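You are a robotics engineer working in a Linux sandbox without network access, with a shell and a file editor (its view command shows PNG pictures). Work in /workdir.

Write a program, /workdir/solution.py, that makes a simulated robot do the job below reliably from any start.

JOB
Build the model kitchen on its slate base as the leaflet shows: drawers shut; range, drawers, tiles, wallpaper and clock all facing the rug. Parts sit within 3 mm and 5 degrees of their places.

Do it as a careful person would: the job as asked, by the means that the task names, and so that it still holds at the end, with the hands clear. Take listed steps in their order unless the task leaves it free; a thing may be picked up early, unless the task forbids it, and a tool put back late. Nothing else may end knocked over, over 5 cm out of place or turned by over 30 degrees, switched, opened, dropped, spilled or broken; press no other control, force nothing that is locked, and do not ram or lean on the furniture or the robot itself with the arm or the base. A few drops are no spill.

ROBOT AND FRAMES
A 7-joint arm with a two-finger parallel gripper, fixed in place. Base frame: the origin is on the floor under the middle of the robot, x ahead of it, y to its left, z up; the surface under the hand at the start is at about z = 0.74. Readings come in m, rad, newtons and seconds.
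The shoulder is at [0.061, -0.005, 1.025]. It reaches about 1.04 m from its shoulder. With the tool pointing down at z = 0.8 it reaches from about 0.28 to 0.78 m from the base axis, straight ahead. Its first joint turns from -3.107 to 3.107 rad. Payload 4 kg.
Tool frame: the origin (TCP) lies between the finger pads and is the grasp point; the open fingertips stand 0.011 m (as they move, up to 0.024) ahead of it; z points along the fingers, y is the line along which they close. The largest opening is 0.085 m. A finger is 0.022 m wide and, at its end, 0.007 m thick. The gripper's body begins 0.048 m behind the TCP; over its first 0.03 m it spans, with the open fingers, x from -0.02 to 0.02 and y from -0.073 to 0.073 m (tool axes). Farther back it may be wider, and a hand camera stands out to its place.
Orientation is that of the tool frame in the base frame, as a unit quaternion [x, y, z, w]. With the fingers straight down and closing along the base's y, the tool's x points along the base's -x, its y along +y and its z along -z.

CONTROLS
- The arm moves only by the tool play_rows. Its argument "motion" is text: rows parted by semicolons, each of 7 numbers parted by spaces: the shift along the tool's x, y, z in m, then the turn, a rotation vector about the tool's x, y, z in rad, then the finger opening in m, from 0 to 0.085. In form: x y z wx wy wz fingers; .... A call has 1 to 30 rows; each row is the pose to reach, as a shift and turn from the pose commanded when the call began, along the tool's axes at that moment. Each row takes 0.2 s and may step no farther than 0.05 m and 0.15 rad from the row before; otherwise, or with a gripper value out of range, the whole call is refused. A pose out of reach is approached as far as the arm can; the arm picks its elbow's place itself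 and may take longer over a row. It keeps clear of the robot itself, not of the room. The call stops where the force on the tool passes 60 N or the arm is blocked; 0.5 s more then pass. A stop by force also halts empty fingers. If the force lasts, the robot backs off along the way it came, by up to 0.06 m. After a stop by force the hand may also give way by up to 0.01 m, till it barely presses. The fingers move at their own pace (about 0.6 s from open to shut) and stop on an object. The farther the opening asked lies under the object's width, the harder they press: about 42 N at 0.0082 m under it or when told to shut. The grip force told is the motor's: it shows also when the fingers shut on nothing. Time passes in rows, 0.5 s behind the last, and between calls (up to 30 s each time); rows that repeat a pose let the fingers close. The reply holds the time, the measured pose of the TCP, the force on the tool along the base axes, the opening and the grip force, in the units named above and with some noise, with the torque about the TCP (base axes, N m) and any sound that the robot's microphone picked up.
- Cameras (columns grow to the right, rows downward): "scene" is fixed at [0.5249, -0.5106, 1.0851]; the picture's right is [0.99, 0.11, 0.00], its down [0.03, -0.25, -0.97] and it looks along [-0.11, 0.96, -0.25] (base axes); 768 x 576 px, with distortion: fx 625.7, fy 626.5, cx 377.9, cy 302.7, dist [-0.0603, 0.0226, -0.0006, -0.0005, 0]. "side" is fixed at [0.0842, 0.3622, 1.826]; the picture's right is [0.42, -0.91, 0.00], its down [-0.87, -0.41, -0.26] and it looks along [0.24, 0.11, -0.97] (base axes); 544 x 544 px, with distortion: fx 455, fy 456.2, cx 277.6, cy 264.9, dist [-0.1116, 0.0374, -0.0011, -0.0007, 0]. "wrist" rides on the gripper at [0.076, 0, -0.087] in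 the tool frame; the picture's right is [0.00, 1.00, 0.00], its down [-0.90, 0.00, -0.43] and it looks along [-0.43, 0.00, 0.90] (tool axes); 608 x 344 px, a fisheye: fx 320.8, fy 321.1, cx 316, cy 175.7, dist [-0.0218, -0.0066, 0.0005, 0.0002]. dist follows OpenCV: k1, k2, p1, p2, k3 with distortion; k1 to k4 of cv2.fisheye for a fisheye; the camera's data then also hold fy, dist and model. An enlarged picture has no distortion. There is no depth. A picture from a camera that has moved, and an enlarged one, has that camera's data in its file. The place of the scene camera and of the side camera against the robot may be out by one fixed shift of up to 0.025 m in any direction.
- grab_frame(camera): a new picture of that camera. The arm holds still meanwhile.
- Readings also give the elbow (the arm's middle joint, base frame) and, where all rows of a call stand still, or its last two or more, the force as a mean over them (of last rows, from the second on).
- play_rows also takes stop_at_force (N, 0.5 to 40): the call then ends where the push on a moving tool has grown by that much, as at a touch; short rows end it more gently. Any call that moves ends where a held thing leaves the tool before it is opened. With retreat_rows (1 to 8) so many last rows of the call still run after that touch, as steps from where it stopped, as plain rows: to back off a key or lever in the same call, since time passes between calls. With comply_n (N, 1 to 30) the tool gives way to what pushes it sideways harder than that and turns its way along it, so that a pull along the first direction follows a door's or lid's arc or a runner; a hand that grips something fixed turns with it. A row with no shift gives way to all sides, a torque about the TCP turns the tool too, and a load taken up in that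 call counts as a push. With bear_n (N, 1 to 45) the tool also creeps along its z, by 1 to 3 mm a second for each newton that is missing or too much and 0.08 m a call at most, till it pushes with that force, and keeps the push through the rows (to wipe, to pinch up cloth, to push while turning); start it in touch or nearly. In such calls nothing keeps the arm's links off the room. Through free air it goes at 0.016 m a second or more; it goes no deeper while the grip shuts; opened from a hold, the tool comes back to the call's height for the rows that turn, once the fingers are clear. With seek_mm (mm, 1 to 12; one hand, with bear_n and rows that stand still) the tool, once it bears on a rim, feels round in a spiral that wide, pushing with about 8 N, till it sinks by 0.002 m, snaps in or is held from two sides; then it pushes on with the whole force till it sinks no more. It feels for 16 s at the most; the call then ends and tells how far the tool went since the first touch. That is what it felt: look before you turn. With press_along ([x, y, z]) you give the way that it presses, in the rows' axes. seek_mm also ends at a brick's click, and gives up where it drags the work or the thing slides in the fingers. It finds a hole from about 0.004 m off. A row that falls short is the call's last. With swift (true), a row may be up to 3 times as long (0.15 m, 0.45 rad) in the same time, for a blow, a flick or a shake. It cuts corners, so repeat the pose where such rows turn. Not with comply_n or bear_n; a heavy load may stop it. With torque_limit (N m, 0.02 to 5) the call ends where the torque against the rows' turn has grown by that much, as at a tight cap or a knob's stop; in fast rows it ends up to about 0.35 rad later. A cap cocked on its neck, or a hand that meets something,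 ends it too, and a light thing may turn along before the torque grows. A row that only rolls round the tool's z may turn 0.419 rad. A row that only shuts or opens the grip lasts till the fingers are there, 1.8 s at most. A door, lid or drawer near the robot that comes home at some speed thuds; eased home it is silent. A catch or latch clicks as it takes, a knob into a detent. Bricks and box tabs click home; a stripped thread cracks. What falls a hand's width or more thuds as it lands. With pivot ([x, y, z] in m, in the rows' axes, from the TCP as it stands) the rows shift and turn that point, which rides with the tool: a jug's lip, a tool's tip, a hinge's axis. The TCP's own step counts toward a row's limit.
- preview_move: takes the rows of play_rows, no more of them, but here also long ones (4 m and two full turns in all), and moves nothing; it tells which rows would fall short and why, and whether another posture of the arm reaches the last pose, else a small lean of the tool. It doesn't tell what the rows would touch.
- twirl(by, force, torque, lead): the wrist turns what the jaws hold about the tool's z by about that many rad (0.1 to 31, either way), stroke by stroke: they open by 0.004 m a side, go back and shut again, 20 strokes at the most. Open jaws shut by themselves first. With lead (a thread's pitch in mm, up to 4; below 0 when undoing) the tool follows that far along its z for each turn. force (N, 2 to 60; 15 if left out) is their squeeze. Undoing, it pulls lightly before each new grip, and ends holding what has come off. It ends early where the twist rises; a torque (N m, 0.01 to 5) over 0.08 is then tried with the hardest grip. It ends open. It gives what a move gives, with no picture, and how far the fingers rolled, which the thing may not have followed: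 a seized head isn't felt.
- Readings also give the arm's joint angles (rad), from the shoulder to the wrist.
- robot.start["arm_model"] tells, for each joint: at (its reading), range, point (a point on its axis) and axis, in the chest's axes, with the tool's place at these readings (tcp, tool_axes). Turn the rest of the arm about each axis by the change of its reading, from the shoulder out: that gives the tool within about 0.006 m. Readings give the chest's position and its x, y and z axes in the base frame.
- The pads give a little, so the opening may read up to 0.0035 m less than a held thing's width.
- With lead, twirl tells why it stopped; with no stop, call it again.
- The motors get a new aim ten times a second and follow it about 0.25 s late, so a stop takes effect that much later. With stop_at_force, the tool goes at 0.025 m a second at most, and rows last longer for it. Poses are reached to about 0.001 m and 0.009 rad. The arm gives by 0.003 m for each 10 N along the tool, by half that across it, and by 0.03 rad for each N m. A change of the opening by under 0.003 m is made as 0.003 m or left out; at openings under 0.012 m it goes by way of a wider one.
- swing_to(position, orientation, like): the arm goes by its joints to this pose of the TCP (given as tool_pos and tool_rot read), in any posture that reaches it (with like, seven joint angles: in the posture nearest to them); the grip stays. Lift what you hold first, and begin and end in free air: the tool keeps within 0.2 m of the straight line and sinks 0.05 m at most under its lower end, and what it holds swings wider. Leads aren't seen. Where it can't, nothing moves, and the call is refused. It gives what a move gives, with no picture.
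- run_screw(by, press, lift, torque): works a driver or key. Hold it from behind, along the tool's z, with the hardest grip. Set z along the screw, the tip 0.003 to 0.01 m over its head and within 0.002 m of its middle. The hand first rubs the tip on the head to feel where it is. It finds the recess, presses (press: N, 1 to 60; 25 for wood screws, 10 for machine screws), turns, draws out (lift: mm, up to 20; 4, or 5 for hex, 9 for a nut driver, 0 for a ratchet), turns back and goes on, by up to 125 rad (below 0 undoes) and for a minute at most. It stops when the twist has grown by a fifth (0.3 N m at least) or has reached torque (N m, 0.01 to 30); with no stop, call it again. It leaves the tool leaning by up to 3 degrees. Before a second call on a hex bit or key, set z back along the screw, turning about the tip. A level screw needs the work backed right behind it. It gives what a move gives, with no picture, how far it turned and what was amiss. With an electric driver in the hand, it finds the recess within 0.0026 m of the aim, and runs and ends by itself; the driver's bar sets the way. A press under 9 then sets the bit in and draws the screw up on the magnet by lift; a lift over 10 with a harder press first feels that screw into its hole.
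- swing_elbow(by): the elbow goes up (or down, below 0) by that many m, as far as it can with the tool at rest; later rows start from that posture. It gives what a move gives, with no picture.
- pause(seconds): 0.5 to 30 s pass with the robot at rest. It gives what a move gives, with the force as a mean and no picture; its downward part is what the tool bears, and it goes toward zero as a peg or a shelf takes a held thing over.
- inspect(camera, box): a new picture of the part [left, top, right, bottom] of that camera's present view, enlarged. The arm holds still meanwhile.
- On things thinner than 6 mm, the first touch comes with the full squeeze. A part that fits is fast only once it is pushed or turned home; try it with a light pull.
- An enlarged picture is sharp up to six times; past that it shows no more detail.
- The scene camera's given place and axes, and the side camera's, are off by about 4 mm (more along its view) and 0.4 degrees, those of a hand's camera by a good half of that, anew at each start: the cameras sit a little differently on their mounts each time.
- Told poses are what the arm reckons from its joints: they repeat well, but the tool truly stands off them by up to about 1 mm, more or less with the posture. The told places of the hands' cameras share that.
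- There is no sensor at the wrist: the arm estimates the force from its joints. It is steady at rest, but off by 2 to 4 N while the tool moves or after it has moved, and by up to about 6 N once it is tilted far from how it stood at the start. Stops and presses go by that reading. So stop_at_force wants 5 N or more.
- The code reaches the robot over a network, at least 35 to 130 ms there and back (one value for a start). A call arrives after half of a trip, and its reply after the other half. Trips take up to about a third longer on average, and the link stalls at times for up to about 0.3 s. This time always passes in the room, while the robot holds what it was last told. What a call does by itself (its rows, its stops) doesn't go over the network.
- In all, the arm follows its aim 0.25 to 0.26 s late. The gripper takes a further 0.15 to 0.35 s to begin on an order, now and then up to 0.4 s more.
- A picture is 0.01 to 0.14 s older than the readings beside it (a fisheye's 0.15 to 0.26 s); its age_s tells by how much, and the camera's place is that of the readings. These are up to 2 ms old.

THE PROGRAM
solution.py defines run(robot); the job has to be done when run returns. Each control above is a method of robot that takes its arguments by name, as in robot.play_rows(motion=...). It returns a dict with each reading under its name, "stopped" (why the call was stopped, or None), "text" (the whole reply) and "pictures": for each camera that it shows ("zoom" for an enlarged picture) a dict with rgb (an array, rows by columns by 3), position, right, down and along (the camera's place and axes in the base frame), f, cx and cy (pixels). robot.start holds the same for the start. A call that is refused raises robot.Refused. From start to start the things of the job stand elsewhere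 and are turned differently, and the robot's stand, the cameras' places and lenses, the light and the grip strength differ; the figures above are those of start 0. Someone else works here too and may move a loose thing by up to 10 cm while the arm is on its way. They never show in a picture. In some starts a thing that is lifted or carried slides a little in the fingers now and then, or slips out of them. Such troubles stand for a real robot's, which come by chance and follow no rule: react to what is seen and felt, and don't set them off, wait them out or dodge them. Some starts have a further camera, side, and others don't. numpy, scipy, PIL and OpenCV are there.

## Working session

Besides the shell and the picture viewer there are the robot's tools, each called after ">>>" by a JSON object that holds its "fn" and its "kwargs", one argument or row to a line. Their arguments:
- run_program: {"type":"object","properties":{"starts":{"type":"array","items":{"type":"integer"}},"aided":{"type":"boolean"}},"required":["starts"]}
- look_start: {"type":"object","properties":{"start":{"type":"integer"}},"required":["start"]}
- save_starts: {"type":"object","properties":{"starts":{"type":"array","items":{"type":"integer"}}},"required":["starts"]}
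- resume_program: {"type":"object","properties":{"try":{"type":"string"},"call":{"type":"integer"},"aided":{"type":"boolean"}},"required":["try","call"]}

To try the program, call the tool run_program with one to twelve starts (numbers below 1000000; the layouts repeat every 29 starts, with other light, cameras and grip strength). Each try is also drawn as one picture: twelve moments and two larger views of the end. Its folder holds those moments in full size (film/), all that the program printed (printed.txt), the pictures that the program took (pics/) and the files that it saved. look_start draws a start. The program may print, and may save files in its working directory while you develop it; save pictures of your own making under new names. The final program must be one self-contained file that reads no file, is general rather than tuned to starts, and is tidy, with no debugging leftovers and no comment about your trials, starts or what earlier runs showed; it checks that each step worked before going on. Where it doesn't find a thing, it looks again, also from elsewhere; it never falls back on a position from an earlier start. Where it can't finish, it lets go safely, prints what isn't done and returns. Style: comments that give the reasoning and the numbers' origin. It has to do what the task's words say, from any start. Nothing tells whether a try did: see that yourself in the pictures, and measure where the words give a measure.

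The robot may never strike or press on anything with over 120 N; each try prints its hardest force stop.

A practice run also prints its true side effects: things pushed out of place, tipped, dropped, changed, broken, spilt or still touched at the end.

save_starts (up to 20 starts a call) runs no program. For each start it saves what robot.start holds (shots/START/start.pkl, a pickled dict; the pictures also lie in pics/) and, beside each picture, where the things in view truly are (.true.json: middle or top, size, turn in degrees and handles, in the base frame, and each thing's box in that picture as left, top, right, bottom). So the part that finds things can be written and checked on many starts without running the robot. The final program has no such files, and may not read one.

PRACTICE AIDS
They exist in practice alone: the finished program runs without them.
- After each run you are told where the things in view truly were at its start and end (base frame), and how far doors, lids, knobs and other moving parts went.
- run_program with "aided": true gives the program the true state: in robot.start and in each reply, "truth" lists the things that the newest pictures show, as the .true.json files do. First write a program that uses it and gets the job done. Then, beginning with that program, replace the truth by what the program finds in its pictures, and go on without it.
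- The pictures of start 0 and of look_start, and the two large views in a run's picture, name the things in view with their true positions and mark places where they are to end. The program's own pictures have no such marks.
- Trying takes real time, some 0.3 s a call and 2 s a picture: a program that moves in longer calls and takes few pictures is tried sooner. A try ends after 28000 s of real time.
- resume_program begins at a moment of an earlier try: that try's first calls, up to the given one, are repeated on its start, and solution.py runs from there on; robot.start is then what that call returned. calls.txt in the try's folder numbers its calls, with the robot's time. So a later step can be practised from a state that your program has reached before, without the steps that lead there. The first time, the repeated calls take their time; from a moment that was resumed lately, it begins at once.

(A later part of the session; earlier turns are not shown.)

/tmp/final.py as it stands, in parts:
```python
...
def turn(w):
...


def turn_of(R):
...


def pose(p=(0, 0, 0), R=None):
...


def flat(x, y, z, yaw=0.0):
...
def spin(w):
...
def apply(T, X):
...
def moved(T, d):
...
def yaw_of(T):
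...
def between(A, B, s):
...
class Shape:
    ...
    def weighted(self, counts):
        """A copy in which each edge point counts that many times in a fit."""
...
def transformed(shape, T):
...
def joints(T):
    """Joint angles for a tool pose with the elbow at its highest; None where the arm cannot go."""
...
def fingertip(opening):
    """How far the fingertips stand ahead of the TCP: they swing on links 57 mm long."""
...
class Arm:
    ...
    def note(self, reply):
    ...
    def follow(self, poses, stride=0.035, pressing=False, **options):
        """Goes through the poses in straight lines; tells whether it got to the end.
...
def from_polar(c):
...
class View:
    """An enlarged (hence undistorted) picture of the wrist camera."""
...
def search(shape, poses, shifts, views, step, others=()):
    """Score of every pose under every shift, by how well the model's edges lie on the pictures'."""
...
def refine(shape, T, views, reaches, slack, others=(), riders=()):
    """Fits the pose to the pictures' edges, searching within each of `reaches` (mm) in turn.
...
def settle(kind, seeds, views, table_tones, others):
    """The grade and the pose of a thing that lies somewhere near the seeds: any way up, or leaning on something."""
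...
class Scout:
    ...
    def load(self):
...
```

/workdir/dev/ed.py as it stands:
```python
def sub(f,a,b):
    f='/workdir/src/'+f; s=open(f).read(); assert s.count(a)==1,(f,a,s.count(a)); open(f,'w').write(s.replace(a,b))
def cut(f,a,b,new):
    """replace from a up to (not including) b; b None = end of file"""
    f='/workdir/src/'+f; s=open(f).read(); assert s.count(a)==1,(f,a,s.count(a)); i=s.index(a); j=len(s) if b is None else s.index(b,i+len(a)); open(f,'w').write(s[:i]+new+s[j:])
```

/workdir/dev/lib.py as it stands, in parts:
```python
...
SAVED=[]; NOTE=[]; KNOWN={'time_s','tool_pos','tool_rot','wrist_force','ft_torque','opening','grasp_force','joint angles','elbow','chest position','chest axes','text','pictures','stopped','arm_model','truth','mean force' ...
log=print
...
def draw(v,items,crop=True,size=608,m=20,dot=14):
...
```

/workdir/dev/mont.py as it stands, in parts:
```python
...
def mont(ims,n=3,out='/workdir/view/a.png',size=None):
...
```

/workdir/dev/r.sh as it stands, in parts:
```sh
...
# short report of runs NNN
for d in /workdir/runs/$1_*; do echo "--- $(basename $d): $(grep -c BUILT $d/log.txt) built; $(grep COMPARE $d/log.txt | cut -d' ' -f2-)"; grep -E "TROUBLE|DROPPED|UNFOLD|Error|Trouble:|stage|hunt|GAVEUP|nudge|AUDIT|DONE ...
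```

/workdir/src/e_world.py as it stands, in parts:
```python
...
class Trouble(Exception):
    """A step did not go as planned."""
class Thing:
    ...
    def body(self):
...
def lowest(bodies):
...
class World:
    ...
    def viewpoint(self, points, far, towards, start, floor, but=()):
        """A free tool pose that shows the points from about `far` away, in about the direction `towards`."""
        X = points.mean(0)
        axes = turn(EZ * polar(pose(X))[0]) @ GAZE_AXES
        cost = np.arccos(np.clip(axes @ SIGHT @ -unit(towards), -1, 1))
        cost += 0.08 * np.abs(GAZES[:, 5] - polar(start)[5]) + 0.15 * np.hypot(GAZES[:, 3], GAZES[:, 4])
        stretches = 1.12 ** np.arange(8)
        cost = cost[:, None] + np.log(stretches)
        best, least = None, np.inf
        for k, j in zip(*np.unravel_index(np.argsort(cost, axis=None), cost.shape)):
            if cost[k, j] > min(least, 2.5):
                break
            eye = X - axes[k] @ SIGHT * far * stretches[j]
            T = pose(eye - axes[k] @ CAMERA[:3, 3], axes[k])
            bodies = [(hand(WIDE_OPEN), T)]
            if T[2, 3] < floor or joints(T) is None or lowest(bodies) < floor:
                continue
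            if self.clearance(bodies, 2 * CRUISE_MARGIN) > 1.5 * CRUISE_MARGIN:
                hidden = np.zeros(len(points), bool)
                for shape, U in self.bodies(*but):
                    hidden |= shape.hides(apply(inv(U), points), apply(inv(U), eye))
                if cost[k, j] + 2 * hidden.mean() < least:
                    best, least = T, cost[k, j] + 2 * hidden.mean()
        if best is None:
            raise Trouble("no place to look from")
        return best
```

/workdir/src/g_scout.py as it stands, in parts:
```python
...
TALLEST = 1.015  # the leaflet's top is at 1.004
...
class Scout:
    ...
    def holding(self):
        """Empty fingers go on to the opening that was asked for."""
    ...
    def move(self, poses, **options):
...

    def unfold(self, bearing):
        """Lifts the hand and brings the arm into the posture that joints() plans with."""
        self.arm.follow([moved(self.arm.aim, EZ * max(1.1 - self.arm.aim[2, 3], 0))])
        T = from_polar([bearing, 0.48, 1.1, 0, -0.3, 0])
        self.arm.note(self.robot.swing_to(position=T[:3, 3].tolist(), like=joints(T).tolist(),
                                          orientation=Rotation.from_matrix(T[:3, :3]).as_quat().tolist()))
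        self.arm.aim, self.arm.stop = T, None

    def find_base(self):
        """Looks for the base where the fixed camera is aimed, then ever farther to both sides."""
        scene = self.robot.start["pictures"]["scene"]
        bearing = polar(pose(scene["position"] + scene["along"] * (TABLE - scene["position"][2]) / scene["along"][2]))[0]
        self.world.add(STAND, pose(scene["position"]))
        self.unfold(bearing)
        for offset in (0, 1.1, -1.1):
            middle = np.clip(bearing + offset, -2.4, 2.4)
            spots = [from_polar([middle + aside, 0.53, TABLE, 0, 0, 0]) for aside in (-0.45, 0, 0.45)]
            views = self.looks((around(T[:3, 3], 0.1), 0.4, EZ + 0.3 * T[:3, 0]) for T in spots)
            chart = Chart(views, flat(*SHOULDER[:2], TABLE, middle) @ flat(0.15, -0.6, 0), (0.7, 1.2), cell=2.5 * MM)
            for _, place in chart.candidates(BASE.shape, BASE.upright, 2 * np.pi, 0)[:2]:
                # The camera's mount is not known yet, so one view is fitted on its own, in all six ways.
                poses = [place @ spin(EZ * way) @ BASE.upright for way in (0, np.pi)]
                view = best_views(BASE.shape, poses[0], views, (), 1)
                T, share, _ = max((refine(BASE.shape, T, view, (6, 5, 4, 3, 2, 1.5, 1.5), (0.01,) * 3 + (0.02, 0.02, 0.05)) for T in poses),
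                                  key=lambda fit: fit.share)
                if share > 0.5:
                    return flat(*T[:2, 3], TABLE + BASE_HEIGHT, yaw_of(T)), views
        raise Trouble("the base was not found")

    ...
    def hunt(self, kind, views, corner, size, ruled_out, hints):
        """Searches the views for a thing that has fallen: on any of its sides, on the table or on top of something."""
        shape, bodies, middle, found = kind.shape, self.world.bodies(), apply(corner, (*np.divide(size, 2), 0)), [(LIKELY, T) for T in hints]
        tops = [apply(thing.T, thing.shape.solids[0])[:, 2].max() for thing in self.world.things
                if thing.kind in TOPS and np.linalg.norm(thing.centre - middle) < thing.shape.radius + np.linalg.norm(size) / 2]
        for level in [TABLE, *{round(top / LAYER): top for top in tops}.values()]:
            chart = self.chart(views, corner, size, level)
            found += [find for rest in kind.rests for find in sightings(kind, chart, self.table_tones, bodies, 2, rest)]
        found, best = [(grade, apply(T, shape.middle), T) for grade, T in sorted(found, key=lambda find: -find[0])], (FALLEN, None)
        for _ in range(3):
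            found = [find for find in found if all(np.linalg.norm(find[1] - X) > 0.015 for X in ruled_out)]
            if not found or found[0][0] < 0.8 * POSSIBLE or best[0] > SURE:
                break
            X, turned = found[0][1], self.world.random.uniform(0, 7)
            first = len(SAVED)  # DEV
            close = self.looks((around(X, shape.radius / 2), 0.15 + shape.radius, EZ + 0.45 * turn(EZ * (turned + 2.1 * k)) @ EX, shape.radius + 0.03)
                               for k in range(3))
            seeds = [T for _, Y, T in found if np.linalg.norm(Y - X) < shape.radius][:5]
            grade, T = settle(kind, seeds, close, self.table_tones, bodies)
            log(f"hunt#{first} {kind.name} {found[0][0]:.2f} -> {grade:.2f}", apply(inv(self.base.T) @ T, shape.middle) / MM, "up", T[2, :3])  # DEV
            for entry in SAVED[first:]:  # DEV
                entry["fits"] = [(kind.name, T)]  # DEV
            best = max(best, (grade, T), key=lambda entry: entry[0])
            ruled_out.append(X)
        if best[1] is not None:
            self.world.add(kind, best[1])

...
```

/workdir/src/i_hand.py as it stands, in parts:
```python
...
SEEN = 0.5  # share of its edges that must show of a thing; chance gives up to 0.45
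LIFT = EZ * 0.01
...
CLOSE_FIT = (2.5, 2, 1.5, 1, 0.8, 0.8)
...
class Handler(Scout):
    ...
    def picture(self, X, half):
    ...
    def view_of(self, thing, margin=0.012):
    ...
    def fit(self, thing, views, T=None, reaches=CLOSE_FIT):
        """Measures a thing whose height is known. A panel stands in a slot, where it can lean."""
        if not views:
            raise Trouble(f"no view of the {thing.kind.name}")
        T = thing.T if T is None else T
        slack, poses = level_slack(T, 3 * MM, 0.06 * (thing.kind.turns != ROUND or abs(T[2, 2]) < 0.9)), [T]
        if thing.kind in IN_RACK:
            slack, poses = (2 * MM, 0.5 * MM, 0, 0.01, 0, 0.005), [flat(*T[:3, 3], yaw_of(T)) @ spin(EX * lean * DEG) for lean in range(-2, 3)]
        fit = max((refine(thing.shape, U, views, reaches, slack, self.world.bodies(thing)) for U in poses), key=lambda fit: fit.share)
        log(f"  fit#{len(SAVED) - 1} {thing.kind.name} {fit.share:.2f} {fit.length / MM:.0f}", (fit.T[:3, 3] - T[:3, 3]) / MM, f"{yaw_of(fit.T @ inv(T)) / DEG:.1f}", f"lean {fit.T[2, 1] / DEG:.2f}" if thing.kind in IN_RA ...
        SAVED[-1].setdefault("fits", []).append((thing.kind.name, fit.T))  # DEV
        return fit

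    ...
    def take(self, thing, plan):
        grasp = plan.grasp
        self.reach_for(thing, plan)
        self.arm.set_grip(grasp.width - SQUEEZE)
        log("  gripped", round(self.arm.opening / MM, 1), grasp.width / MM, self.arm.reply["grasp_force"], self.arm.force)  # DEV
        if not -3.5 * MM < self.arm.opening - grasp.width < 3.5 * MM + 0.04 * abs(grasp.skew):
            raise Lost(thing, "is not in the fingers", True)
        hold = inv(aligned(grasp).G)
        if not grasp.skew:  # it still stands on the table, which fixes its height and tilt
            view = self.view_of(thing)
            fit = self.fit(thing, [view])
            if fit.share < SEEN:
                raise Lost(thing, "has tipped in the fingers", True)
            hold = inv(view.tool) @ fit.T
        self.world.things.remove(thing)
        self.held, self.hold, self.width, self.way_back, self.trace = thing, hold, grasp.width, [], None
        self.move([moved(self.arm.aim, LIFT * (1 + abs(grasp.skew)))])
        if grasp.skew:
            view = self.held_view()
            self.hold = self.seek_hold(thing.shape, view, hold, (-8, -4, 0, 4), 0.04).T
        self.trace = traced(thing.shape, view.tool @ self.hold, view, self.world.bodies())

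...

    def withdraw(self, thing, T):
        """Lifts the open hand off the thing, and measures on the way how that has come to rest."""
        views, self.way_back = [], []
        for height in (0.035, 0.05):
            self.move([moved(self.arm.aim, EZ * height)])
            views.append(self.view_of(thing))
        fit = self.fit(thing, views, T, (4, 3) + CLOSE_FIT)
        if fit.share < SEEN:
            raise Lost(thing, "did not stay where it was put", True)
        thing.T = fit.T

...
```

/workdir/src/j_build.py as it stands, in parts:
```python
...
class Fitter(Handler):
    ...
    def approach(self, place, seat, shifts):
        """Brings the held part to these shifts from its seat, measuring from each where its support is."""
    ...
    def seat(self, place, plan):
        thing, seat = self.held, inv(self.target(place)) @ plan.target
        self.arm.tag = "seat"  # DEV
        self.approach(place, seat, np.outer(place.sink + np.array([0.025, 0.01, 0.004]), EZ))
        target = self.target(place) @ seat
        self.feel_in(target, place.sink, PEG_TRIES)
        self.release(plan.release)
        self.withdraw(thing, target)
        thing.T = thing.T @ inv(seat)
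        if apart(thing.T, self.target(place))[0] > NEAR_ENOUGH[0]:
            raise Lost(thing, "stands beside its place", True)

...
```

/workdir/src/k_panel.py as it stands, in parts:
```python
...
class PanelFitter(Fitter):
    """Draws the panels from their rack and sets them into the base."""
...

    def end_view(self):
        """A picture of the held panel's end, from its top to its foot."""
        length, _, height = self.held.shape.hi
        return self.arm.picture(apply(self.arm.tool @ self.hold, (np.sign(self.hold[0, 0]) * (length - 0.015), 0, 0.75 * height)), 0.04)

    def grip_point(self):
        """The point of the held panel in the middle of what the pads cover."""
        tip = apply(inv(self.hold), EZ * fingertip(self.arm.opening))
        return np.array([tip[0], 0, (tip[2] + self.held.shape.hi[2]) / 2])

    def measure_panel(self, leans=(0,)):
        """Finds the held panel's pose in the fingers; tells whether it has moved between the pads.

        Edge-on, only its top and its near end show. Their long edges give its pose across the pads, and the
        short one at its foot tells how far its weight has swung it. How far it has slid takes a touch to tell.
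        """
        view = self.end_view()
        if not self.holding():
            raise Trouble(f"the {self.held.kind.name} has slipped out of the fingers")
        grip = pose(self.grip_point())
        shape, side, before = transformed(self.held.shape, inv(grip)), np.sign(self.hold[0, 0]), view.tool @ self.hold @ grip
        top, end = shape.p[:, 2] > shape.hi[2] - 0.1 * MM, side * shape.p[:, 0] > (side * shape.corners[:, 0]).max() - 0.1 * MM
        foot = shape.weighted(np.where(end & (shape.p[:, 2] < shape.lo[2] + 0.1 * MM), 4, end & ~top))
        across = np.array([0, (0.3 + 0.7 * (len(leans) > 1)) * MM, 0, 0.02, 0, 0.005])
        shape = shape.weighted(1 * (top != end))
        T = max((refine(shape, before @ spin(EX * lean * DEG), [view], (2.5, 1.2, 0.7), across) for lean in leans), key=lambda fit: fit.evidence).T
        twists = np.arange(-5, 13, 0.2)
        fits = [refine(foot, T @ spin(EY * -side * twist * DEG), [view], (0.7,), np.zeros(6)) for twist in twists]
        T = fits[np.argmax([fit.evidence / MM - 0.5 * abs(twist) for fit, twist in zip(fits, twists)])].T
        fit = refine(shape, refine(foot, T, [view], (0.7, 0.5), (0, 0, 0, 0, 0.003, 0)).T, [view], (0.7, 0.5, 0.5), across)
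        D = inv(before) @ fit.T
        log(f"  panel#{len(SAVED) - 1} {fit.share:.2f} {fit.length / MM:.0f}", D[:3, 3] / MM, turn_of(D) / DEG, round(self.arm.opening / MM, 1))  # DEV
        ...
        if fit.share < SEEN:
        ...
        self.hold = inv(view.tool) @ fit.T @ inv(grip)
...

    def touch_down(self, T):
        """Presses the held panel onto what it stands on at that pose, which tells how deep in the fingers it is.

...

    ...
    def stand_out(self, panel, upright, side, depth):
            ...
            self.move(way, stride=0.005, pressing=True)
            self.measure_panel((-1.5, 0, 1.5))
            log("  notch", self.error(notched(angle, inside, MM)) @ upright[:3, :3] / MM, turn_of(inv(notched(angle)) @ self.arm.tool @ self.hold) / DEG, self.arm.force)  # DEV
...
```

View /workdir/view/a.png

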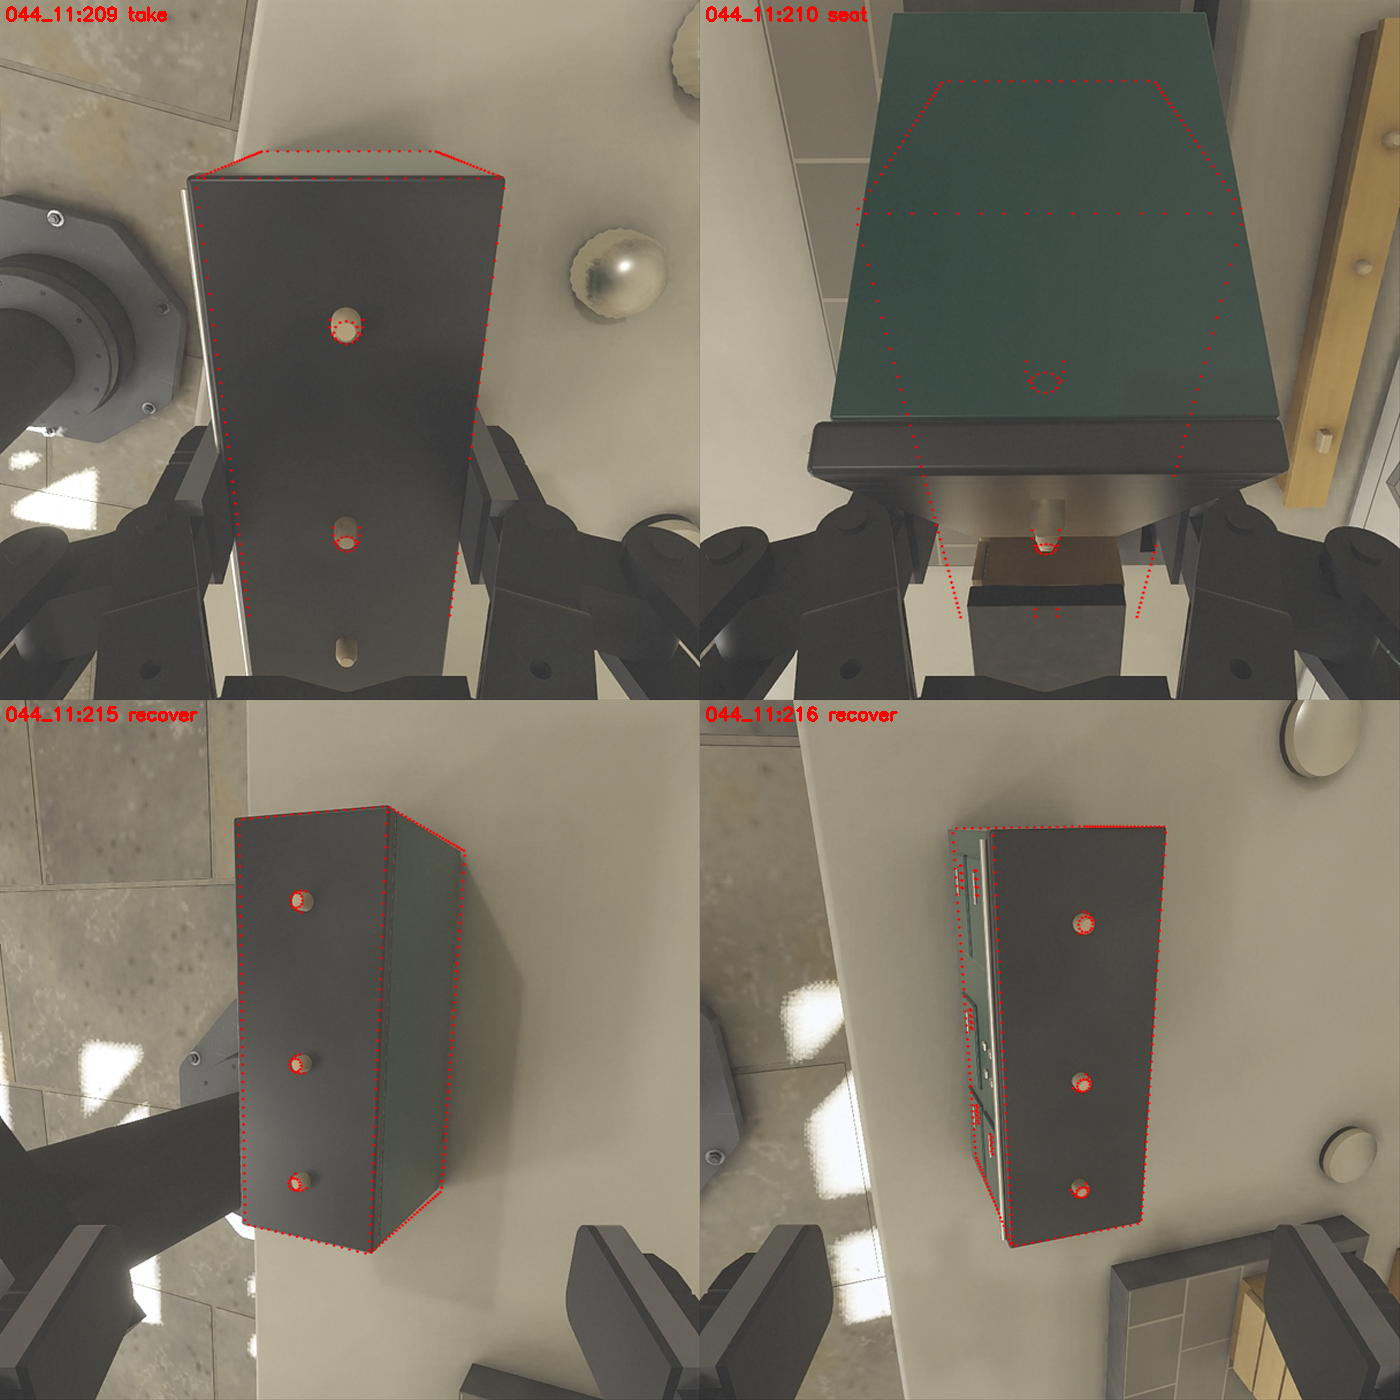

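```bash
cd /workdir; tail -5 runs/044_start11/log.txt | cut -c1-400; grep -h "STOP" runs/04[2-4]_*/log.txt | sed 's/np.float64//g' | cut -c1-190 | head -20; grep -h "UNFOLD" runs/04[2-4]_*/log.txt | cut -c1-100 | awk 'NR%4==0' | head -20; grep -h "REPLY" runs/04[2-4]_*/log.txt | cut -d']' -f2- | sed 's/[0-9.]\+/N/g' | cut -c1-220 | sort | uniq -c | sort -rn | head; python3 -c "
import pickle; s=pickle.load(open('shots/0/start.pkl','rb')); print([ (j['range']) for j in s['arm_model']['joints']] if 'joints' in s['arm_model'] else s['arm_model'])"
```

```text
Refused: it found no way there; nothing moved

[1329] CPU 114
[1574] STOP [0.948, 1.192, -0.211, 1.127, -0.604, 1.25, 2.269] [ 1.04  1.18  0.    1.14 -0.79  1.32  2.37] [1.42 0.57 0.76 0.84 0.01 1.58] ((0.0041539174139956885), (0.004345125285210744))
[1577] STOP [0.993, 1.115, -0.171, 1.196, -0.569, 1.171, 2.224] [ 1.08  1.1   0.    1.19 -0.71  1.24  2.3 ] [1.42 0.57 0.78 0.72 0.01 1.59] ((0.005335171612322502), (0.0064240842577708715))
[1161] STOP [1.424, 0.81, -0.098, 1.302, 0.084, 1.033, 0.421] [1.48 0.81 0.   1.3  0.   1.03 0.48] [ 1.48  0.57  0.84 -0.    0.    0.48] ((0.0011655230239810777), (0.003313210484927489))
[1037] STOP [1.517, 0.792, 0.038, 1.642, -0.045, 0.709, 0.026] [ 1.41  0.82  0.    1.46 -0.    0.86 -0.16] [ 1.41  0.55  0.8   0.    0.   -0.16] ((0.06797538440376535), (0.23077989435693408)
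[6081] STOP [0.613, 1.22, -0.112, 0.04, -0.529, 1.984, 1.073] None [0.87 0.67 1.04 0.6  0.02 1.05] ((0.033568353887964725), (0.0028628891302720687))
[1016] STOP [-0.257, 0.737, 0.162, 1.592, -0.147, 0.824, 0.096] [-0.31  0.61  0.    1.63  0.    0.9  -0.03] [-0.31  0.49  0.87 -0.   -0.   -0.03] ((0.06287376741600538), (0.04028445212609116
[3954] STOP [-0.403, 0.874, -0.3, 0.686, 0.042, 2.054, 1.426] None [-0.23  0.49  1.04  0.16  0.46  1.49] ((0.011692793106833408), (0.0072666332641003984))
[1042] STOP [0.696, 0.74, 0.082, 1.309, -0.059, 1.094, 0.185] [0.66 0.74 0.   1.3  0.   1.1  0.13] [ 0.65  0.56  0.88 -0.   -0.    0.14] ((0.0019964733535068123), (0.0042788756695839895))
[6822] STOP [0.934, 1.176, 0.042, 0.07, -0.035, 2.04, 0.974] None [ 0.94  0.64  1.04 -0.    0.15  0.96] ((0.06596651972115058), (0.005495441426790868))
[1046] STOP [1.276, 0.838, 0.175, 1.319, -0.159, 0.993, -0.29] [ 1.13  0.78  0.    1.28 -0.    1.08 -0.35] [ 1.13  0.57  0.87  0.   -0.   -0.35] ((0.0558086009444118), (0.002205221866052934)
[1326] STOP [1.628, 0.157, -0.229, 2.327, 0.628, 0.487, 0.098] [ 1.91  0.14  0.    2.38  0.74  0.45 -0.03] [ 1.63  0.33  0.9  -0.22 -0.34  0.89] ((0.006435057844828778), (0.06399456696565721
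[1665] STOP [0.951, 0.74, -0.143, 1.213, 0.119, 1.237, 1.237] [1.03 0.74 0.   1.2  0.02 1.23 1.29] [ 1.02  0.57  0.91 -0.02  0.03  1.31] ((0.004632314568325577), (0.012044709358181731))
[1675] STOP [1.253, 0.651, -0.056, 1.798, 0.084, 0.67, 0.63] [1.29 0.64 0.   1.8  0.02 0.68 0.7 ] [ 1.29  0.46  0.81 -0.01 -0.02  0.72] ((0.005652964002190318), (0.01662003676217165))
[981] UNFOLD [0.525, 0.398, -0.216, 2.344, -0.37, -0.119, 0.461]
[689] UNFOLD [0.658, 0.456, -0.061, 2.206, 0.312, -0.047, -0.23]
[1485] UNFOLD [-1.257, 0.953, -1.614, 2.473, 1.712, 0.965, -1.426]
[1434] UNFOLD [0.963, 0.33, 0.124, 2.337, 0.284, -0.049, -0.347]
[671] UNFOLD [0.948, 0.387, 0.101, 2.361, 0.01, -0.133, -0.087]
   1205    REPLY out of reach, approached as far as the arm can row N
      5    REPLY stopped in row N the held thing left the tool; the commanded pose is now the measured one
      4    REPLY stopped in row N the force on the tool changed by as much as was asked; the commanded pose now lies on the row's line, as far along as the tool got
      2    REPLY out of reach, approached as far as the arm can row N (row N: joint N at its end (N is at the shoulder); short by N m and N rad)
      1    REPLY out of reach, approached as far as the arm can row N (row N: the arm would meet the robot's body; short by N m and N rad)
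      1    REPLY out of reach, approached as far as the arm can row N (row N: joint N, N at its end (N is at the shoulder); short by N m and N rad)
{'at': [0.26215, 0.4962, -0.45117, 1.33081, 0.2138, 1.36258, 2.43194], 'range': [[-3.05433, 3.05433], [-2.19911, 2.19911], [-3.05433, 3.05433], [0.03491, 2.53073], [-3.05433, 3.05433], [-2.04204, 2.04204], [-3.05433, 3.05433]], 'point': [[0.06, 0.0, -0.1284], [0.0614, -0.0052, 0.0], [0.1598, 0.0146, 0.185], [0.2527, 0.0455, 0.3713], [0.4035, 0.1833, 0.3295], [0.4819, 0.251, 0.3075], [0.4818, 0.251, 0.1401]], 'axis': [[0.0, 0.0, 1.0], [-0.2592, 0.9658, 0.0], [-0.4598, -0.1234, -0.8794], [-0.6036, 0.7698, 0.2076], [-0.742, -0.6377, 0.2072], [-0.6518, 0.7584, -0.0001], [0.0003, 0.0004, 1.0]], 'slides': [False, False, False, False, False, False, False], 'tcp': [0.4817, 0.251, -0.002], 'tool_axes': [[-1.0, -0.0003, 0.0003], [-0.0003, 1.0, -0.0004], [-0.0003, -0.0004, -1.0]]}
```

```bash
cd /workdir; grep -h "panel#" runs/0[34]*/log.txt | sed 's/  */ /g' | cut -c1-100 | tail -75; grep -h "  nip" runs/0[34]*/log.txt | cut -c1-60| tr '\n' ';'; grep -h "REPLY.*body\|REPLY.*at its end" runs/044_start11/log.txt | cut -c1-250
```

```text
[1389] panel#9 0.74 165 [ 0.89 -0.01 -0.01] [-0.24 0.96 0.04] 6.0
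[1393] panel#11 0.80 160 [ 0.01 -0.01 3. ] [ 0.13 -0.18 -0.06] 6.0
[1401] panel#13 0.65 161 [ 1.04 0.04 -0.01] [-0.06 1.18 0.21] 6.0
[1406] panel#15 0.75 155 [-0.01 -0.05 3. ] [ 0.01 -0.18 -0.24] 6.0
[1413] panel#17 0.66 152 [ 0.03 0.1 -0. ] [-0.02 1.19 0.23] 6.0
[1418] panel#19 0.72 153 [ 0.02 -0.11 4.5 ] [ 0.27 -0.22 -0.01] 6.0
[1425] panel#21 0.66 156 [-0.09 -0.03 0. ] [-0.15 1.21 0.12] 6.0
[1431] panel#23 0.75 150 [-0.02 -0.07 4.5 ] [-0.06 -0.2 -0.2 ] 6.0
[1357] panel#4 0.82 122 [ 0. -0.12 -0. ] [ 2.14 -0.57 0.06] 6.3
[1361] panel#5 0.94 60 [ 0. 0.05 -0. ] [ 0.84 -0.53 -0.09] 6.0
[1370] panel#6 0.95 114 [ 0. -0.02 0. ] [-0.09 -0.79 0.09] 6.0
[1381] panel#7 0.96 114 [ 0. -0. 0.] [ 0.05 0.01 -0.04] 6.0
[1387] panel#9 0.94 114 [ 0. 0. -0.] [-0.07 -0.09 -0.03] 6.0
[1393] panel#11 0.94 114 [-0. 0.01 -0. ] [ 0.08 -0.01 0.02] 6.0
[1358] panel#4 0.86 122 [ 0. -0.17 -0. ] [ 1.87 -0.35 0.14] 6.3
[1361] panel#5 0.98 64 [0. 0.1 0. ] [ 0.98 -0.52 -0.13] 6.0
[1370] panel#6 0.94 113 [ 0. -0.02 0. ] [-0.01 -0.33 0.09] 6.0
[1382] panel#7 0.95 119 [ 0. 0.01 -0. ] [-0.03 0. -0.04] 6.0
[1388] panel#9 0.92 113 [ 0. 0.02 -0. ] [-0.06 0.01 -0.02] 6.0
[1393] panel#11 0.91 113 [ 0. -0.02 0. ] [ 0. -0. 0.01] 6.0
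[1519] panel#31 0.72 143 [ 0. -0.04 0. ] [ 0.55 0.07 -0.09] 8.4
[1523] panel#32 0.91 113 [-0. -0.13 0. ] [-0.78 -0.02 0. ] 7.2
[1533] panel#33 0.74 111 [-0. 0.06 -0. ] [-0.26 -0.17 -0.02] 6.9
[1544] panel#34 0.82 113 [ 0. -0. -0.] [ 0.17 -0.55 0.01] 6.9
[1550] panel#36 0.88 114 [-0. -0.03 0. ] [-0.11 -0.28 -0.01] 6.9
[1554] panel#38 0.87 114 [ 0. 0.01 -0. ] [ 0.13 -0.05 0.04] 6.9
[1339] panel#247 0.86 117 [ 0. -0.09 -0. ] [1.63 0.16 0.09] 6.4
[1343] panel#248 0.70 107 [-0. -0.12 -0. ] [ 1.39 -0.43 0.08] 6.0
[1351] panel#249 0.88 115 [ 0. -0.03 -0. ] [0.1 0.17 0. ] 6.0
[1361] panel#250 0.88 115 [0. 0. 0.] [-0.06 -0. 0.01] 6.0
[1368] panel#252 0.89 114 [0. 0.01 0. ] [-0. 0.09 0.01] 6.0
[1373] panel#254 0.90 114 [-0. -0.01 -0. ] [-0.05 0.01 -0.02] 6.0
[2063] panel#365 0.89 121 [ 0. -0.55 -0.01] [ 1.35 -0.02 0.09] 6.3
[2067] panel#366 0.94 63 [ 0. 0.04 -0. ] [ 0.76 -0.54 0.09] 5.9
[2076] panel#367 0.76 60 [-0. -0.26 -0. ] [ 1. 2.03 -0.05] 5.9
[2088] panel#368 0.85 113 [-0. -0.06 0. ] [-0.92 -2.6 -0.03] 5.9
[2094] panel#370 0.75 115 [-0. -0.05 -0. ] [ 0.07 1.61 -0.06] 5.9
[2099] panel#372 0.77 115 [-0. 0.03 -0. ] [-0.01 0. -0.01] 5.9
[1467] panel#271 0.75 130 [ 0. -0.42 -0. ] [0.81 0.01 0.18] 6.7
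[1471] panel#272 0.92 117 [ 0. 0.06 -0. ] [-2.2 -0.9 -0.29] 6.0
[1349] panel#254 0.87 142 [ 0. -0.48 -0.01] [ 2.38 -0.08 0.13] 6.7
[1352] panel#255 0.96 118 [0. 0.36 0.01] [ 0.52 -0.44 -0.09] 5.9
[1362] panel#256 0.96 64 [ 0. -0.05 -0. ] [-0.09 -0.24 -0.13] 5.9
[1373] panel#257 0.98 64 [-0. 0.05 -0. ] [-0.06 -0.02 -0. ] 5.9
[1379] panel#259 0.92 64 [-0. 0.13 -0. ] [-0.13 0.09 0.04] 5.9
[1384] panel#261 0.92 63 [0. 0.01 0. ] [ 0.02 0.02 -0.01] 5.9
[1873] panel#333 0.38 191 [-0. -1.3 0.03] [-1.47 3.89 -0.1 ] 8.7
[1888] panel#334 0.26 191 [ 0. -0.1 0. ] [-0.44 2.8 -0.07] 7.3
[1891] panel#335 0.23 189 [ 0. -0.03 0. ] [-0.41 1.58 -0.01] 7.3
[1895] panel#336 0.22 194 [-0. 0.06 0. ] [-0.05 -2.24 0.04] 7.3
[1899] panel#337 0.22 193 [-0. 0.08 0. ] [ 0.39 -0.04 0.07] 7.3
[1903] panel#338 0.23 196 [ 0. -0.02 -0. ] [-0.01 -3.74 -0.01] 7.3
[1906] panel#339 0.23 191 [0. 0.03 0. ] [0.34 0.98 0.06] 7.3
[1910] panel#340 0.32 185 [-0. -0.33 -0. ] [ 0.89 3.98 -0.18] 7.3
[1914] panel#341 0.22 196 [ 0. -0.03 0. ] [ 0.11 -3.62 -0.02] 7.3
[1918] panel#342 0.22 195 [ 0. 0.01 -0. ] [ 0.03 -3.38 0.01] 7.3
[1922] panel#343 0.23 188 [ 0. -0.04 -0. ] [ 0.33 0.76 -0.02] 7.3
[1305] panel#234 0.82 130 [-0. -0.29 -0.01] [1.08 0.06 0.01] 6.7
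[1309] panel#235 0.94 118 [-0. 0.16 -0. ] [-0.27 -0.49 0.01] 5.9
[1319] panel#236 0.86 116 [ 0. -0.01 -0. ] [-0.04 0.79 -0.08] 5.9
[1331] panel#237 0.87 116 [ 0. 0.02 -0. ] [0.02 0. 0.03] 5.9
[1338] panel#239 0.84 116 [ 0. 0.01 -0. ] [0. 0.18 0.01] 5.9
[1342] panel#241 0.86 116 [-0. -0.04 0. ] [-0.07 -0.02 -0.02] 5.9
[1861] panel#313 0.84 150 [ 0. -0.36 0.01] [ 0.63 0.04 -0.27] 8.5
[1865] panel#314 0.90 114 [ 0. 0.11 -0. ] [-1.08 -0.39 0.1 ] 7.0
[1880] panel#315 0.60 111 [-0. 0.14 0. ] [0.81 0.79 0.21] 6.7
[1892] panel#316 0.67 111 [-0. -0.17 0. ] [-0.74 -0.02 -0.13] 6.7
[1898] panel#318 0.76 109 [ 0. -0.02 -0. ] [-0.35 0.47 -0.03] 6.7
[1904] panel#320 0.72 109 [-0. 0.02 0. ] [ 0.31 -0.03 0.01] 6.7
[1459] panel#254 0.78 127 [ 0. -0.34 -0. ] [0.48 0.08 0.09] 6.5
[1463] panel#255 0.94 112 [0. 0.19 0. ] [-0.33 -0.66 0.07] 6.1
[1474] panel#256 0.75 109 [ 0. -0.03 -0. ] [0.08 1.19 0.16] 6.1
[1484] panel#257 0.78 109 [ 0. -0.09 0. ] [-0.12 0. 0.16] 6.1
[1491] panel#259 0.70 106 [ 0. 0.01 -0. ] [-0.08 1.36 0.08] 6.1
[1496] panel#261 0.76 106 [ 0. -0.12 -0. ] [-0.13 -0.03 -0.18] 6.1
[1327]   nip 1 9.0;[1327]   nip 1 10.0;[1683]   nip 1 18.0;[1327]   nip 1 10.0 11.0;[1327]   nip 1 10.0 18.0;[1327]   nip 1 10.0 18.0;[1327]   nip 1 10.0 20.0;[1327]   nip 1 9.0 20.0;[1327]   nip 1 9.0 20.0;[1495]   nip 1 18.0 20.0;[1326]   nip 1 9.0 20.0;[2036]   nip 1 10.0 20.0;[1444]   nip 1 14.0 20.0;[1331]   nip 1 19.0 20.0;[1849]   nip 1 29.000000000000004 21.0;[1280]   nip 1 14.0 20.0;[1836]   nip 1 21.0 20.0;[1434]   nip 1 13.0 20.0;[1325]   REPLY out of reach, approached as far as the arm can row 7 (row 7: the arm would meet the robot's body; short by 0.006 m and 0.052 rad)
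```

```bash
cd /workdir; cat > dev/p2.py <<'E'
exec(open('/workdir/dev/lib.py').read())
L=pickle.load(open('runs/044_start0/log.pkl','rb'))
l=L['pics'][333]; v=View(l['pic'],L['M'],l['opening']); T=l['fits'][0][1]
tip=apply(inv(T)@v.tool,EZ*fingertip(l['opening'])); grip=pose([tip[0],0,(tip[2]+WALL.shape.hi[2])/2])
before=T@grip@inv(pose(np.array([0,-1.3,0.03])*MM,turn(np.array([-1.47,3.89,-0.1])*DEG)))
shape=transformed(WALL.shape,inv(grip)); side=1
top, end = shape.p[:, 2] > shape.hi[2] - 0.1 * MM, side * shape.p[:, 0] > (side * shape.corners[:, 0]).max() - 0.1 * MM
sh=shape.weighted(np.where(end & (shape.p[:, 2] < shape.lo[2] + 0.1 * MM), 4, top!=end))
out=[]
t=time.time()
for lean in np.arange(-4.5,5,1.5):
  for tw in np.arange(-4,10,1.):
    f=refine(sh,before@spin(EX*lean*DEG)@spin(EY*-side*tw*DEG),[v],(2.5,1.2,0.7),np.array([0,1*MM,0,0.02,0.004,0.005]))
    D=inv(before)@f.T; out.append((f.evidence/MM,f.share,D[:3,3]/MM,turn_of(D)/DEG,f.T))
print(time.time()-t)
out.sort(key=lambda o:-o[0])
for o in out[:10]: print(o[:4])
mont([draw(v,[(shape,out[0][4])],crop=False,size=700),draw(v,[(shape,before)],crop=False,size=700)],2)
E
python3 dev/p2.py
```

```text
0.4640982151031494
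(np.float64(47.96600579894919), np.float64(0.6328587760731916), array([ 0.  , -1.13, -0.03]), array([ 0.88, -0.52, -0.07]))
(np.float64(47.04051195238263), np.float64(0.627324836880907), array([ 0.  , -1.18,  0.  ]), array([ 0.68, -0.53, -0.03]))
(np.float64(45.75575201219684), np.float64(0.6221389620350345), array([-0.  , -1.16, -0.  ]), array([ 0.77, -0.51, -0.05]))
(np.float64(43.96170148264283), np.float64(0.6143064790571378), array([-0.  , -1.13, -0.03]), array([ 0.91, -0.49, -0.04]))
(np.float64(33.01232791323317), np.float64(0.5512618275001588), array([-0.  , -0.22,  0.01]), array([-2.58,  3.86, -0.04]))
(np.float64(31.683637874952506), np.float64(0.5512234825376295), array([ 0.  , -0.57, -0.  ]), array([0.14, 2.03, 0.19]))
(np.float64(31.16596361444231), np.float64(0.5488892813555888), array([ 0.  , -0.81, -0.  ]), array([0.51, 0.93, 0.06]))
(np.float64(30.601350594121683), np.float64(0.5373780285095181), array([ 0.  , -1.8 ,  0.14]), array([-3.97, -1.03, -0.16]))
(np.float64(30.376879508440783), np.float64(0.5576782894258612), array([-0.  , -0.24, -0.01]), array([5.7 , 1.4 , 0.12]))
(np.float64(30.22846557808142), np.float64(0.5408151807993749), array([ 0.  , -0.24,  0.01]), array([-1.7 ,  3.89,  0.06]))
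```

View /workdir/view/a.png

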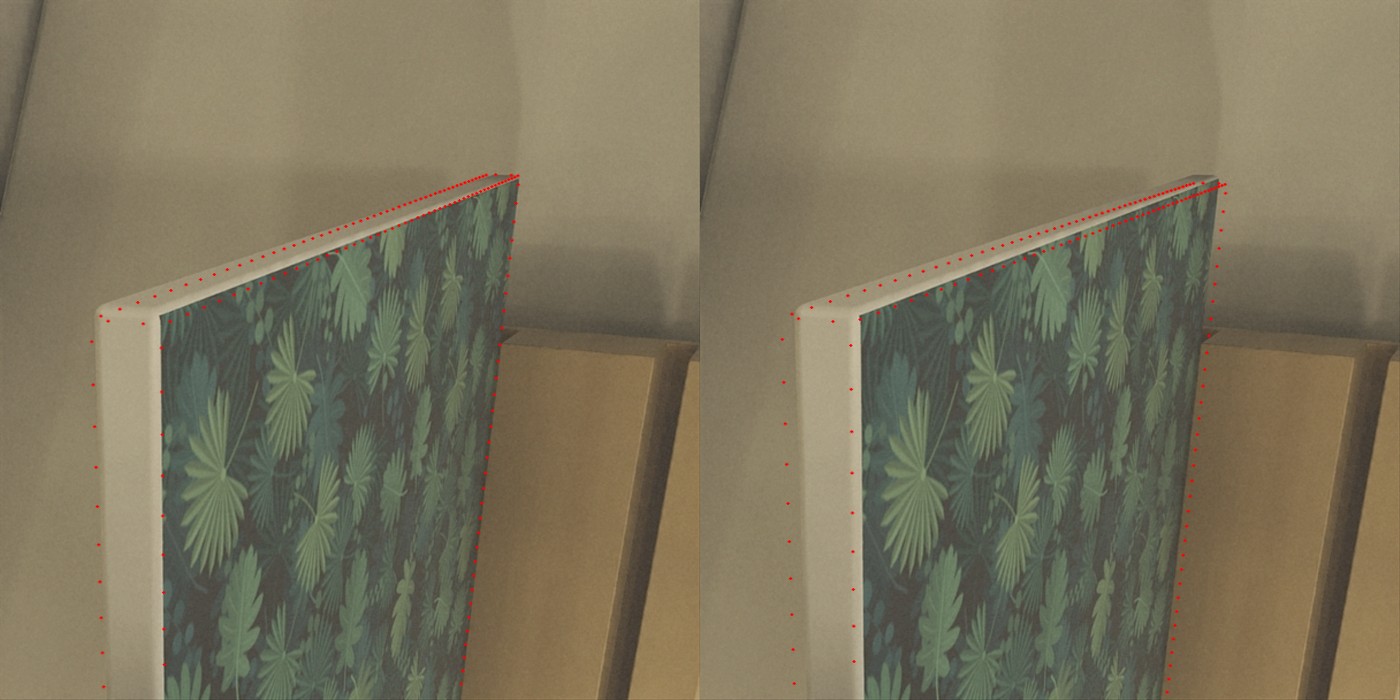

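```bash
cd /workdir; cp -r src /workdir/src_044; cat > /tmp/e1.py <<'E'
exec(open('/workdir/dev/ed.py').read())
# --- range: measure above the carcasses first
sub('j_build.py','''        self.approach(place, seat, np.outer(place.sink + np.array([0.025, 0.01, 0.004]), EZ))
''','''        heights = list(place.sink + np.array([0.025, 0.01, 0.004]))
        if place.kind is RANGE:  # it goes down between the worktops with 2 mm to spare, so it is lined up above them
            heights[:1] = CARCASS.shape.hi[2] + np.array([0.025, 0.012, -0.02])
        self.approach(place, seat, np.outer(heights, EZ))
''')
# --- hunt grade
sub('g_scout.py','''            grade, T = settle(kind, seeds, close, self.table_tones, bodies)
''','''            grade, T = settle(kind, seeds, close, self.table_tones, bodies)
            grade = max(grade, (grade + found[0][0]) / 2)
''')
# --- unfold
cut('g_scout.py','    def unfold(self, bearing):','    def find_base(self):','''    def unfold(self, bearing):
        """Lifts the hand and brings the arm into the posture that joints() plans with."""
        T = from_polar([bearing, 0.48, 1.1, 0, -0.3, 0])
        self.arm.follow([moved(self.arm.aim, EZ * max(TALLEST + 0.04 - self.arm.aim[2, 3], 0))])
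        for _ in range(4):
            try:
                self.arm.note(self.robot.swing_to(position=T[:3, 3].tolist(), like=joints(T).tolist(),
                                                  orientation=Rotation.from_matrix(T[:3, :3]).as_quat().tolist()))
                self.arm.aim, self.arm.stop = T, None
                return
            except self.robot.Refused:  # it is too near the robot's body to swing, so it goes part of the way by rows
                log("  swing refused")  # DEV
                self.arm.follow([between(self.arm.aim, T, 0.4)])
        raise Trouble("the arm cannot unfold")

''')
sub('e_world.py','''            if T[2, 3] < floor or joints(T) is None or lowest(bodies) < floor:
''','''            # With the elbow bent by more than 2.2 rad the arm comes near the robot's body.
            if T[2, 3] < floor or (q := joints(T)) is None or q[3] > 2.2 or lowest(bodies) < floor:
''')
# --- fit keeps a panel's tilt in its plane
sub('i_hand.py','''[flat(*T[:3, 3], yaw_of(T)) @ spin(EX * lean * DEG) for lean in range(-2, 3)]''','''[T @ spin(EX * (lean * DEG - T[2, 1])) for lean in range(-2, 3)]''')
sub('i_hand.py','''        self.move([moved(self.arm.aim, LIFT * (1 + abs(grasp.skew)))])
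''','''        on_pegs = lowest([thing.body]) > TABLE + 5 * MM
        self.move([moved(self.arm.aim, LIFT * (1 + abs(grasp.skew) + on_pegs))])
''')
cut('i_hand.py','    def withdraw(self, thing, T):','        fit = self.fit(thing, views, T, (4, 3) + CLOSE_FIT)','''    def rise(self, thing):
        """Lifts the open hand off the thing; returns views of it from on the way."""
        views, self.way_back = [], []
        for height in (0.035, 0.05):
            self.move([moved(self.arm.aim, EZ * height)])
            views.append(self.view_of(thing))
        return views

    def withdraw(self, thing, T):
        """Takes the hand away, and measures how the thing has come to rest."""
        views = self.rise(thing)
''')
sub('i_hand.py','''        views = self.rise(thing)
        fit = self.fit(thing, views, T, (4, 3) + CLOSE_FIT)
''','''        fit = self.fit(thing, self.rise(thing), T, (4, 3) + CLOSE_FIT)
''')
# --- panels
cut('k_panel.py','    def end_view(self):','    def grip_point(self):','')
cut('k_panel.py','    def measure_panel(self, leans=(0,)):','    def touch_down(self, T):','''    def measure_panel(self, nipped=False):
        """Finds the held panel's pose in the fingers; tells whether it has moved between the pads.

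        Edge-on, only its top and its near end show. Their long edges give its pose across the pads, and the
        short one at its foot tells how far its weight has swung it. How far it has slid takes a touch to tell.
        """
        (length, _, height), side = self.held.shape.hi, np.sign(self.hold[0, 0])
        view = self.arm.picture(apply(self.arm.tool @ self.hold, (side * (length - 0.015), 0, 0.75 * height)), 0.04)
        if not self.holding():
            raise Trouble(f"the {self.held.kind.name} has slipped out of the fingers")
        grip = pose(self.grip_point())
        shape, before = transformed(self.held.shape, inv(grip)), view.tool @ self.hold @ grip
        top, end = shape.p[:, 2] > shape.hi[2] - 0.1 * MM, side * shape.p[:, 0] > (side * shape.corners[:, 0]).max() - 0.1 * MM
        toe = end & (shape.p[:, 2] < shape.lo[2] + 0.1 * MM)
        if nipped:  # its foot is still in the rack, and it is seen aslant with its pattern beside the edges
            shape, slack = shape.weighted(np.where(toe, 4, top != end)), (0, MM, 0, 0.02, 0.006, 0.005)
            fit = max((refine(shape, before @ pose(EY * y * MM) @ spin(EX * lean * DEG), [view], (2, 1.2, 0.7, 0.5), slack)
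                       for y in (0, -1) for lean in np.arange(-3, 3.1)), key=lambda fit: fit.evidence)
        else:
            foot, shape, across = shape.weighted(np.where(toe, 4, end & ~top)), shape.weighted(1 * (top != end)), (0, 0.3 * MM, 0, 0.02, 0, 0.005)
            T, twists = refine(shape, before, [view], (2.5, 1.2, 0.7), across).T, np.arange(-5, 13, 0.2)
            fits = [refine(foot, T @ spin(EY * -side * twist * DEG), [view], (0.7,), np.zeros(6)) for twist in twists]
            T = fits[np.argmax([fit.evidence / MM - 0.5 * abs(twist) for fit, twist in zip(fits, twists)])].T
            fit = refine(shape, refine(foot, T, [view], (0.7, 0.5), (0, 0, 0, 0, 0.003, 0)).T, [view], (0.7, 0.5, 0.5), across)
        D = inv(before) @ fit.T
        log(f"  panel#{len(SAVED) - 1} {fit.share:.2f} {fit.length / MM:.0f}", D[:3, 3] / MM, turn_of(D) / DEG, round(self.arm.opening / MM, 1))  # DEV
        SAVED[-1].setdefault("fits", []).append((self.held.kind.name, fit.T @ inv(grip)))  # DEV
        SAVED[-1]["hold"] = self.hold  # DEV
        if fit.share > SEEN:
            self.hold = inv(view.tool) @ fit.T @ inv(grip)
        elif not nipped:
            raise Trouble(f"the {self.held.kind.name} does not show in the fingers")
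        return abs(turn_of(D)[1]) > 0.8 * DEG

''')
sub('k_panel.py','self.measure_panel((-1.5, 0, 1.5))','self.measure_panel(nipped=True)')
E
python3 /tmp/e1.py; cat > dev/p3.py <<'E'
exec(open('/workdir/dev/lib.py').read())
import re
class A: pass
for r in sys.argv[1:]:
    L=pickle.load(open(f'runs/{r}/log.pkl','rb')); lines=open(f'runs/{r}/log.txt').read().split('\n')
    for k,ln in enumerate(lines):
        if 'panel#' in ln and ('notch' in lines[k+1] or 'panel#333' in ln and r=='044_start0'):
            i=int(re.search(r'#(\d+)',ln)[1]); nums=[np.array(x.split(),float) for x in re.findall(r'\[([^\]]*)\]',ln)[1:]]
            l=L['pics'][i]; v=View(l['pic'],L['M'],l['opening']); name,T=l['fits'][0]; kind=WALL if 'wall' in name else TILES
            tip=apply(inv(T)@v.tool,EZ*fingertip(l['opening'])); grip=pose([tip[0],0,(tip[2]+kind.shape.hi[2])/2])
            before=T@grip@inv(pose(nums[0]*MM,turn(nums[1]*DEG)))@inv(grip)
            b=PanelFitter.__new__(PanelFitter); b.arm=A(); b.arm.picture=lambda *a:v; b.arm.tool=v.tool; b.arm.opening=l['opening']; b.holding=lambda:True
            b.held=Thing(kind,T); b.hold=inv(v.tool)@before; SAVED.append({}); print(r,ln.strip()); b.measure_panel(True)
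E
python3 dev/p3.py 044_start0 044_start8 044_start14 042_start9 043_start10
```

```text
044_start0 [1349]   panel#254 0.87 142 [ 0.   -0.48 -0.01] [ 2.38 -0.08  0.13] 6.7
  panel#0 0.89 162 [-0.   -0.54 -0.  ] [ 1.78 -0.48  0.05] 6.7
044_start0 [1352]   panel#255 0.96 118 [0.   0.36 0.01] [ 0.52 -0.44 -0.09] 5.9
  panel#1 0.96 136 [0.   0.35 0.01] [ 0.52 -0.44 -0.07] 5.9
044_start0 [1873]   panel#333 0.38 191 [-0.   -1.3   0.03] [-1.47  3.89 -0.1 ] 8.7
  panel#2 0.53 207 [ 0.   -1.13  0.  ] [ 0.69 -0.51 -0.05] 8.7
044_start8 [1459]   panel#254 0.78 127 [ 0.   -0.34 -0.  ] [0.48 0.08 0.09] 6.5
  panel#3 0.80 145 [ 0.   -0.34  0.02] [0.52 0.08 0.08] 6.5
044_start8 [1463]   panel#255 0.94 112 [0.   0.19 0.  ] [-0.33 -0.66  0.07] 6.1
  panel#4 0.94 130 [0.   0.18 0.02] [-0.32 -0.66  0.07] 6.1
044_start14 [1305]   panel#234 0.82 130 [-0.   -0.29 -0.01] [1.08 0.06 0.01] 6.7
  panel#5 0.84 147 [-0.   -0.28 -0.01] [1.15 0.07 0.  ] 6.7
044_start14 [1309]   panel#235 0.94 118 [-0.    0.16 -0.  ] [-0.27 -0.49  0.01] 5.9
  panel#6 0.94 136 [-0.    0.16 -0.  ] [-0.27 -0.49  0.  ] 5.9
044_start14 [1861]   panel#313 0.84 150 [ 0.   -0.36  0.01] [ 0.63  0.04 -0.27] 8.5
  panel#7 0.92 173 [ 0.   -0.53  0.01] [ 0.08 -0.3  -0.14] 8.5
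044_start14 [1865]   panel#314 0.90 114 [ 0.    0.11 -0.  ] [-1.08 -0.39  0.1 ] 7.0
  panel#8 0.89 135 [ 0.    0.09 -0.04] [-1.09 -0.38  0.13] 7.0
043_start10 [2063]   panel#365 0.89 121 [ 0.   -0.55 -0.01] [ 1.35 -0.02  0.09] 6.3
  panel#9 0.90 139 [ 0.   -0.55  0.01] [ 1.33 -0.03  0.09] 6.3
043_start10 [2067]   panel#366 0.94 63 [ 0.    0.04 -0.  ] [ 0.76 -0.54  0.09] 5.9
  panel#10 0.75 132 [-0.    0.14  0.06] [ 2.24 -0.52  0.04] 5.9
```

```bash
cd /workdir; python3 dev/vv.py f 043_10:365 043_10:366 043_10:367 043_10:368 044_0:256 044_0:259
```

```text
(no output)
```

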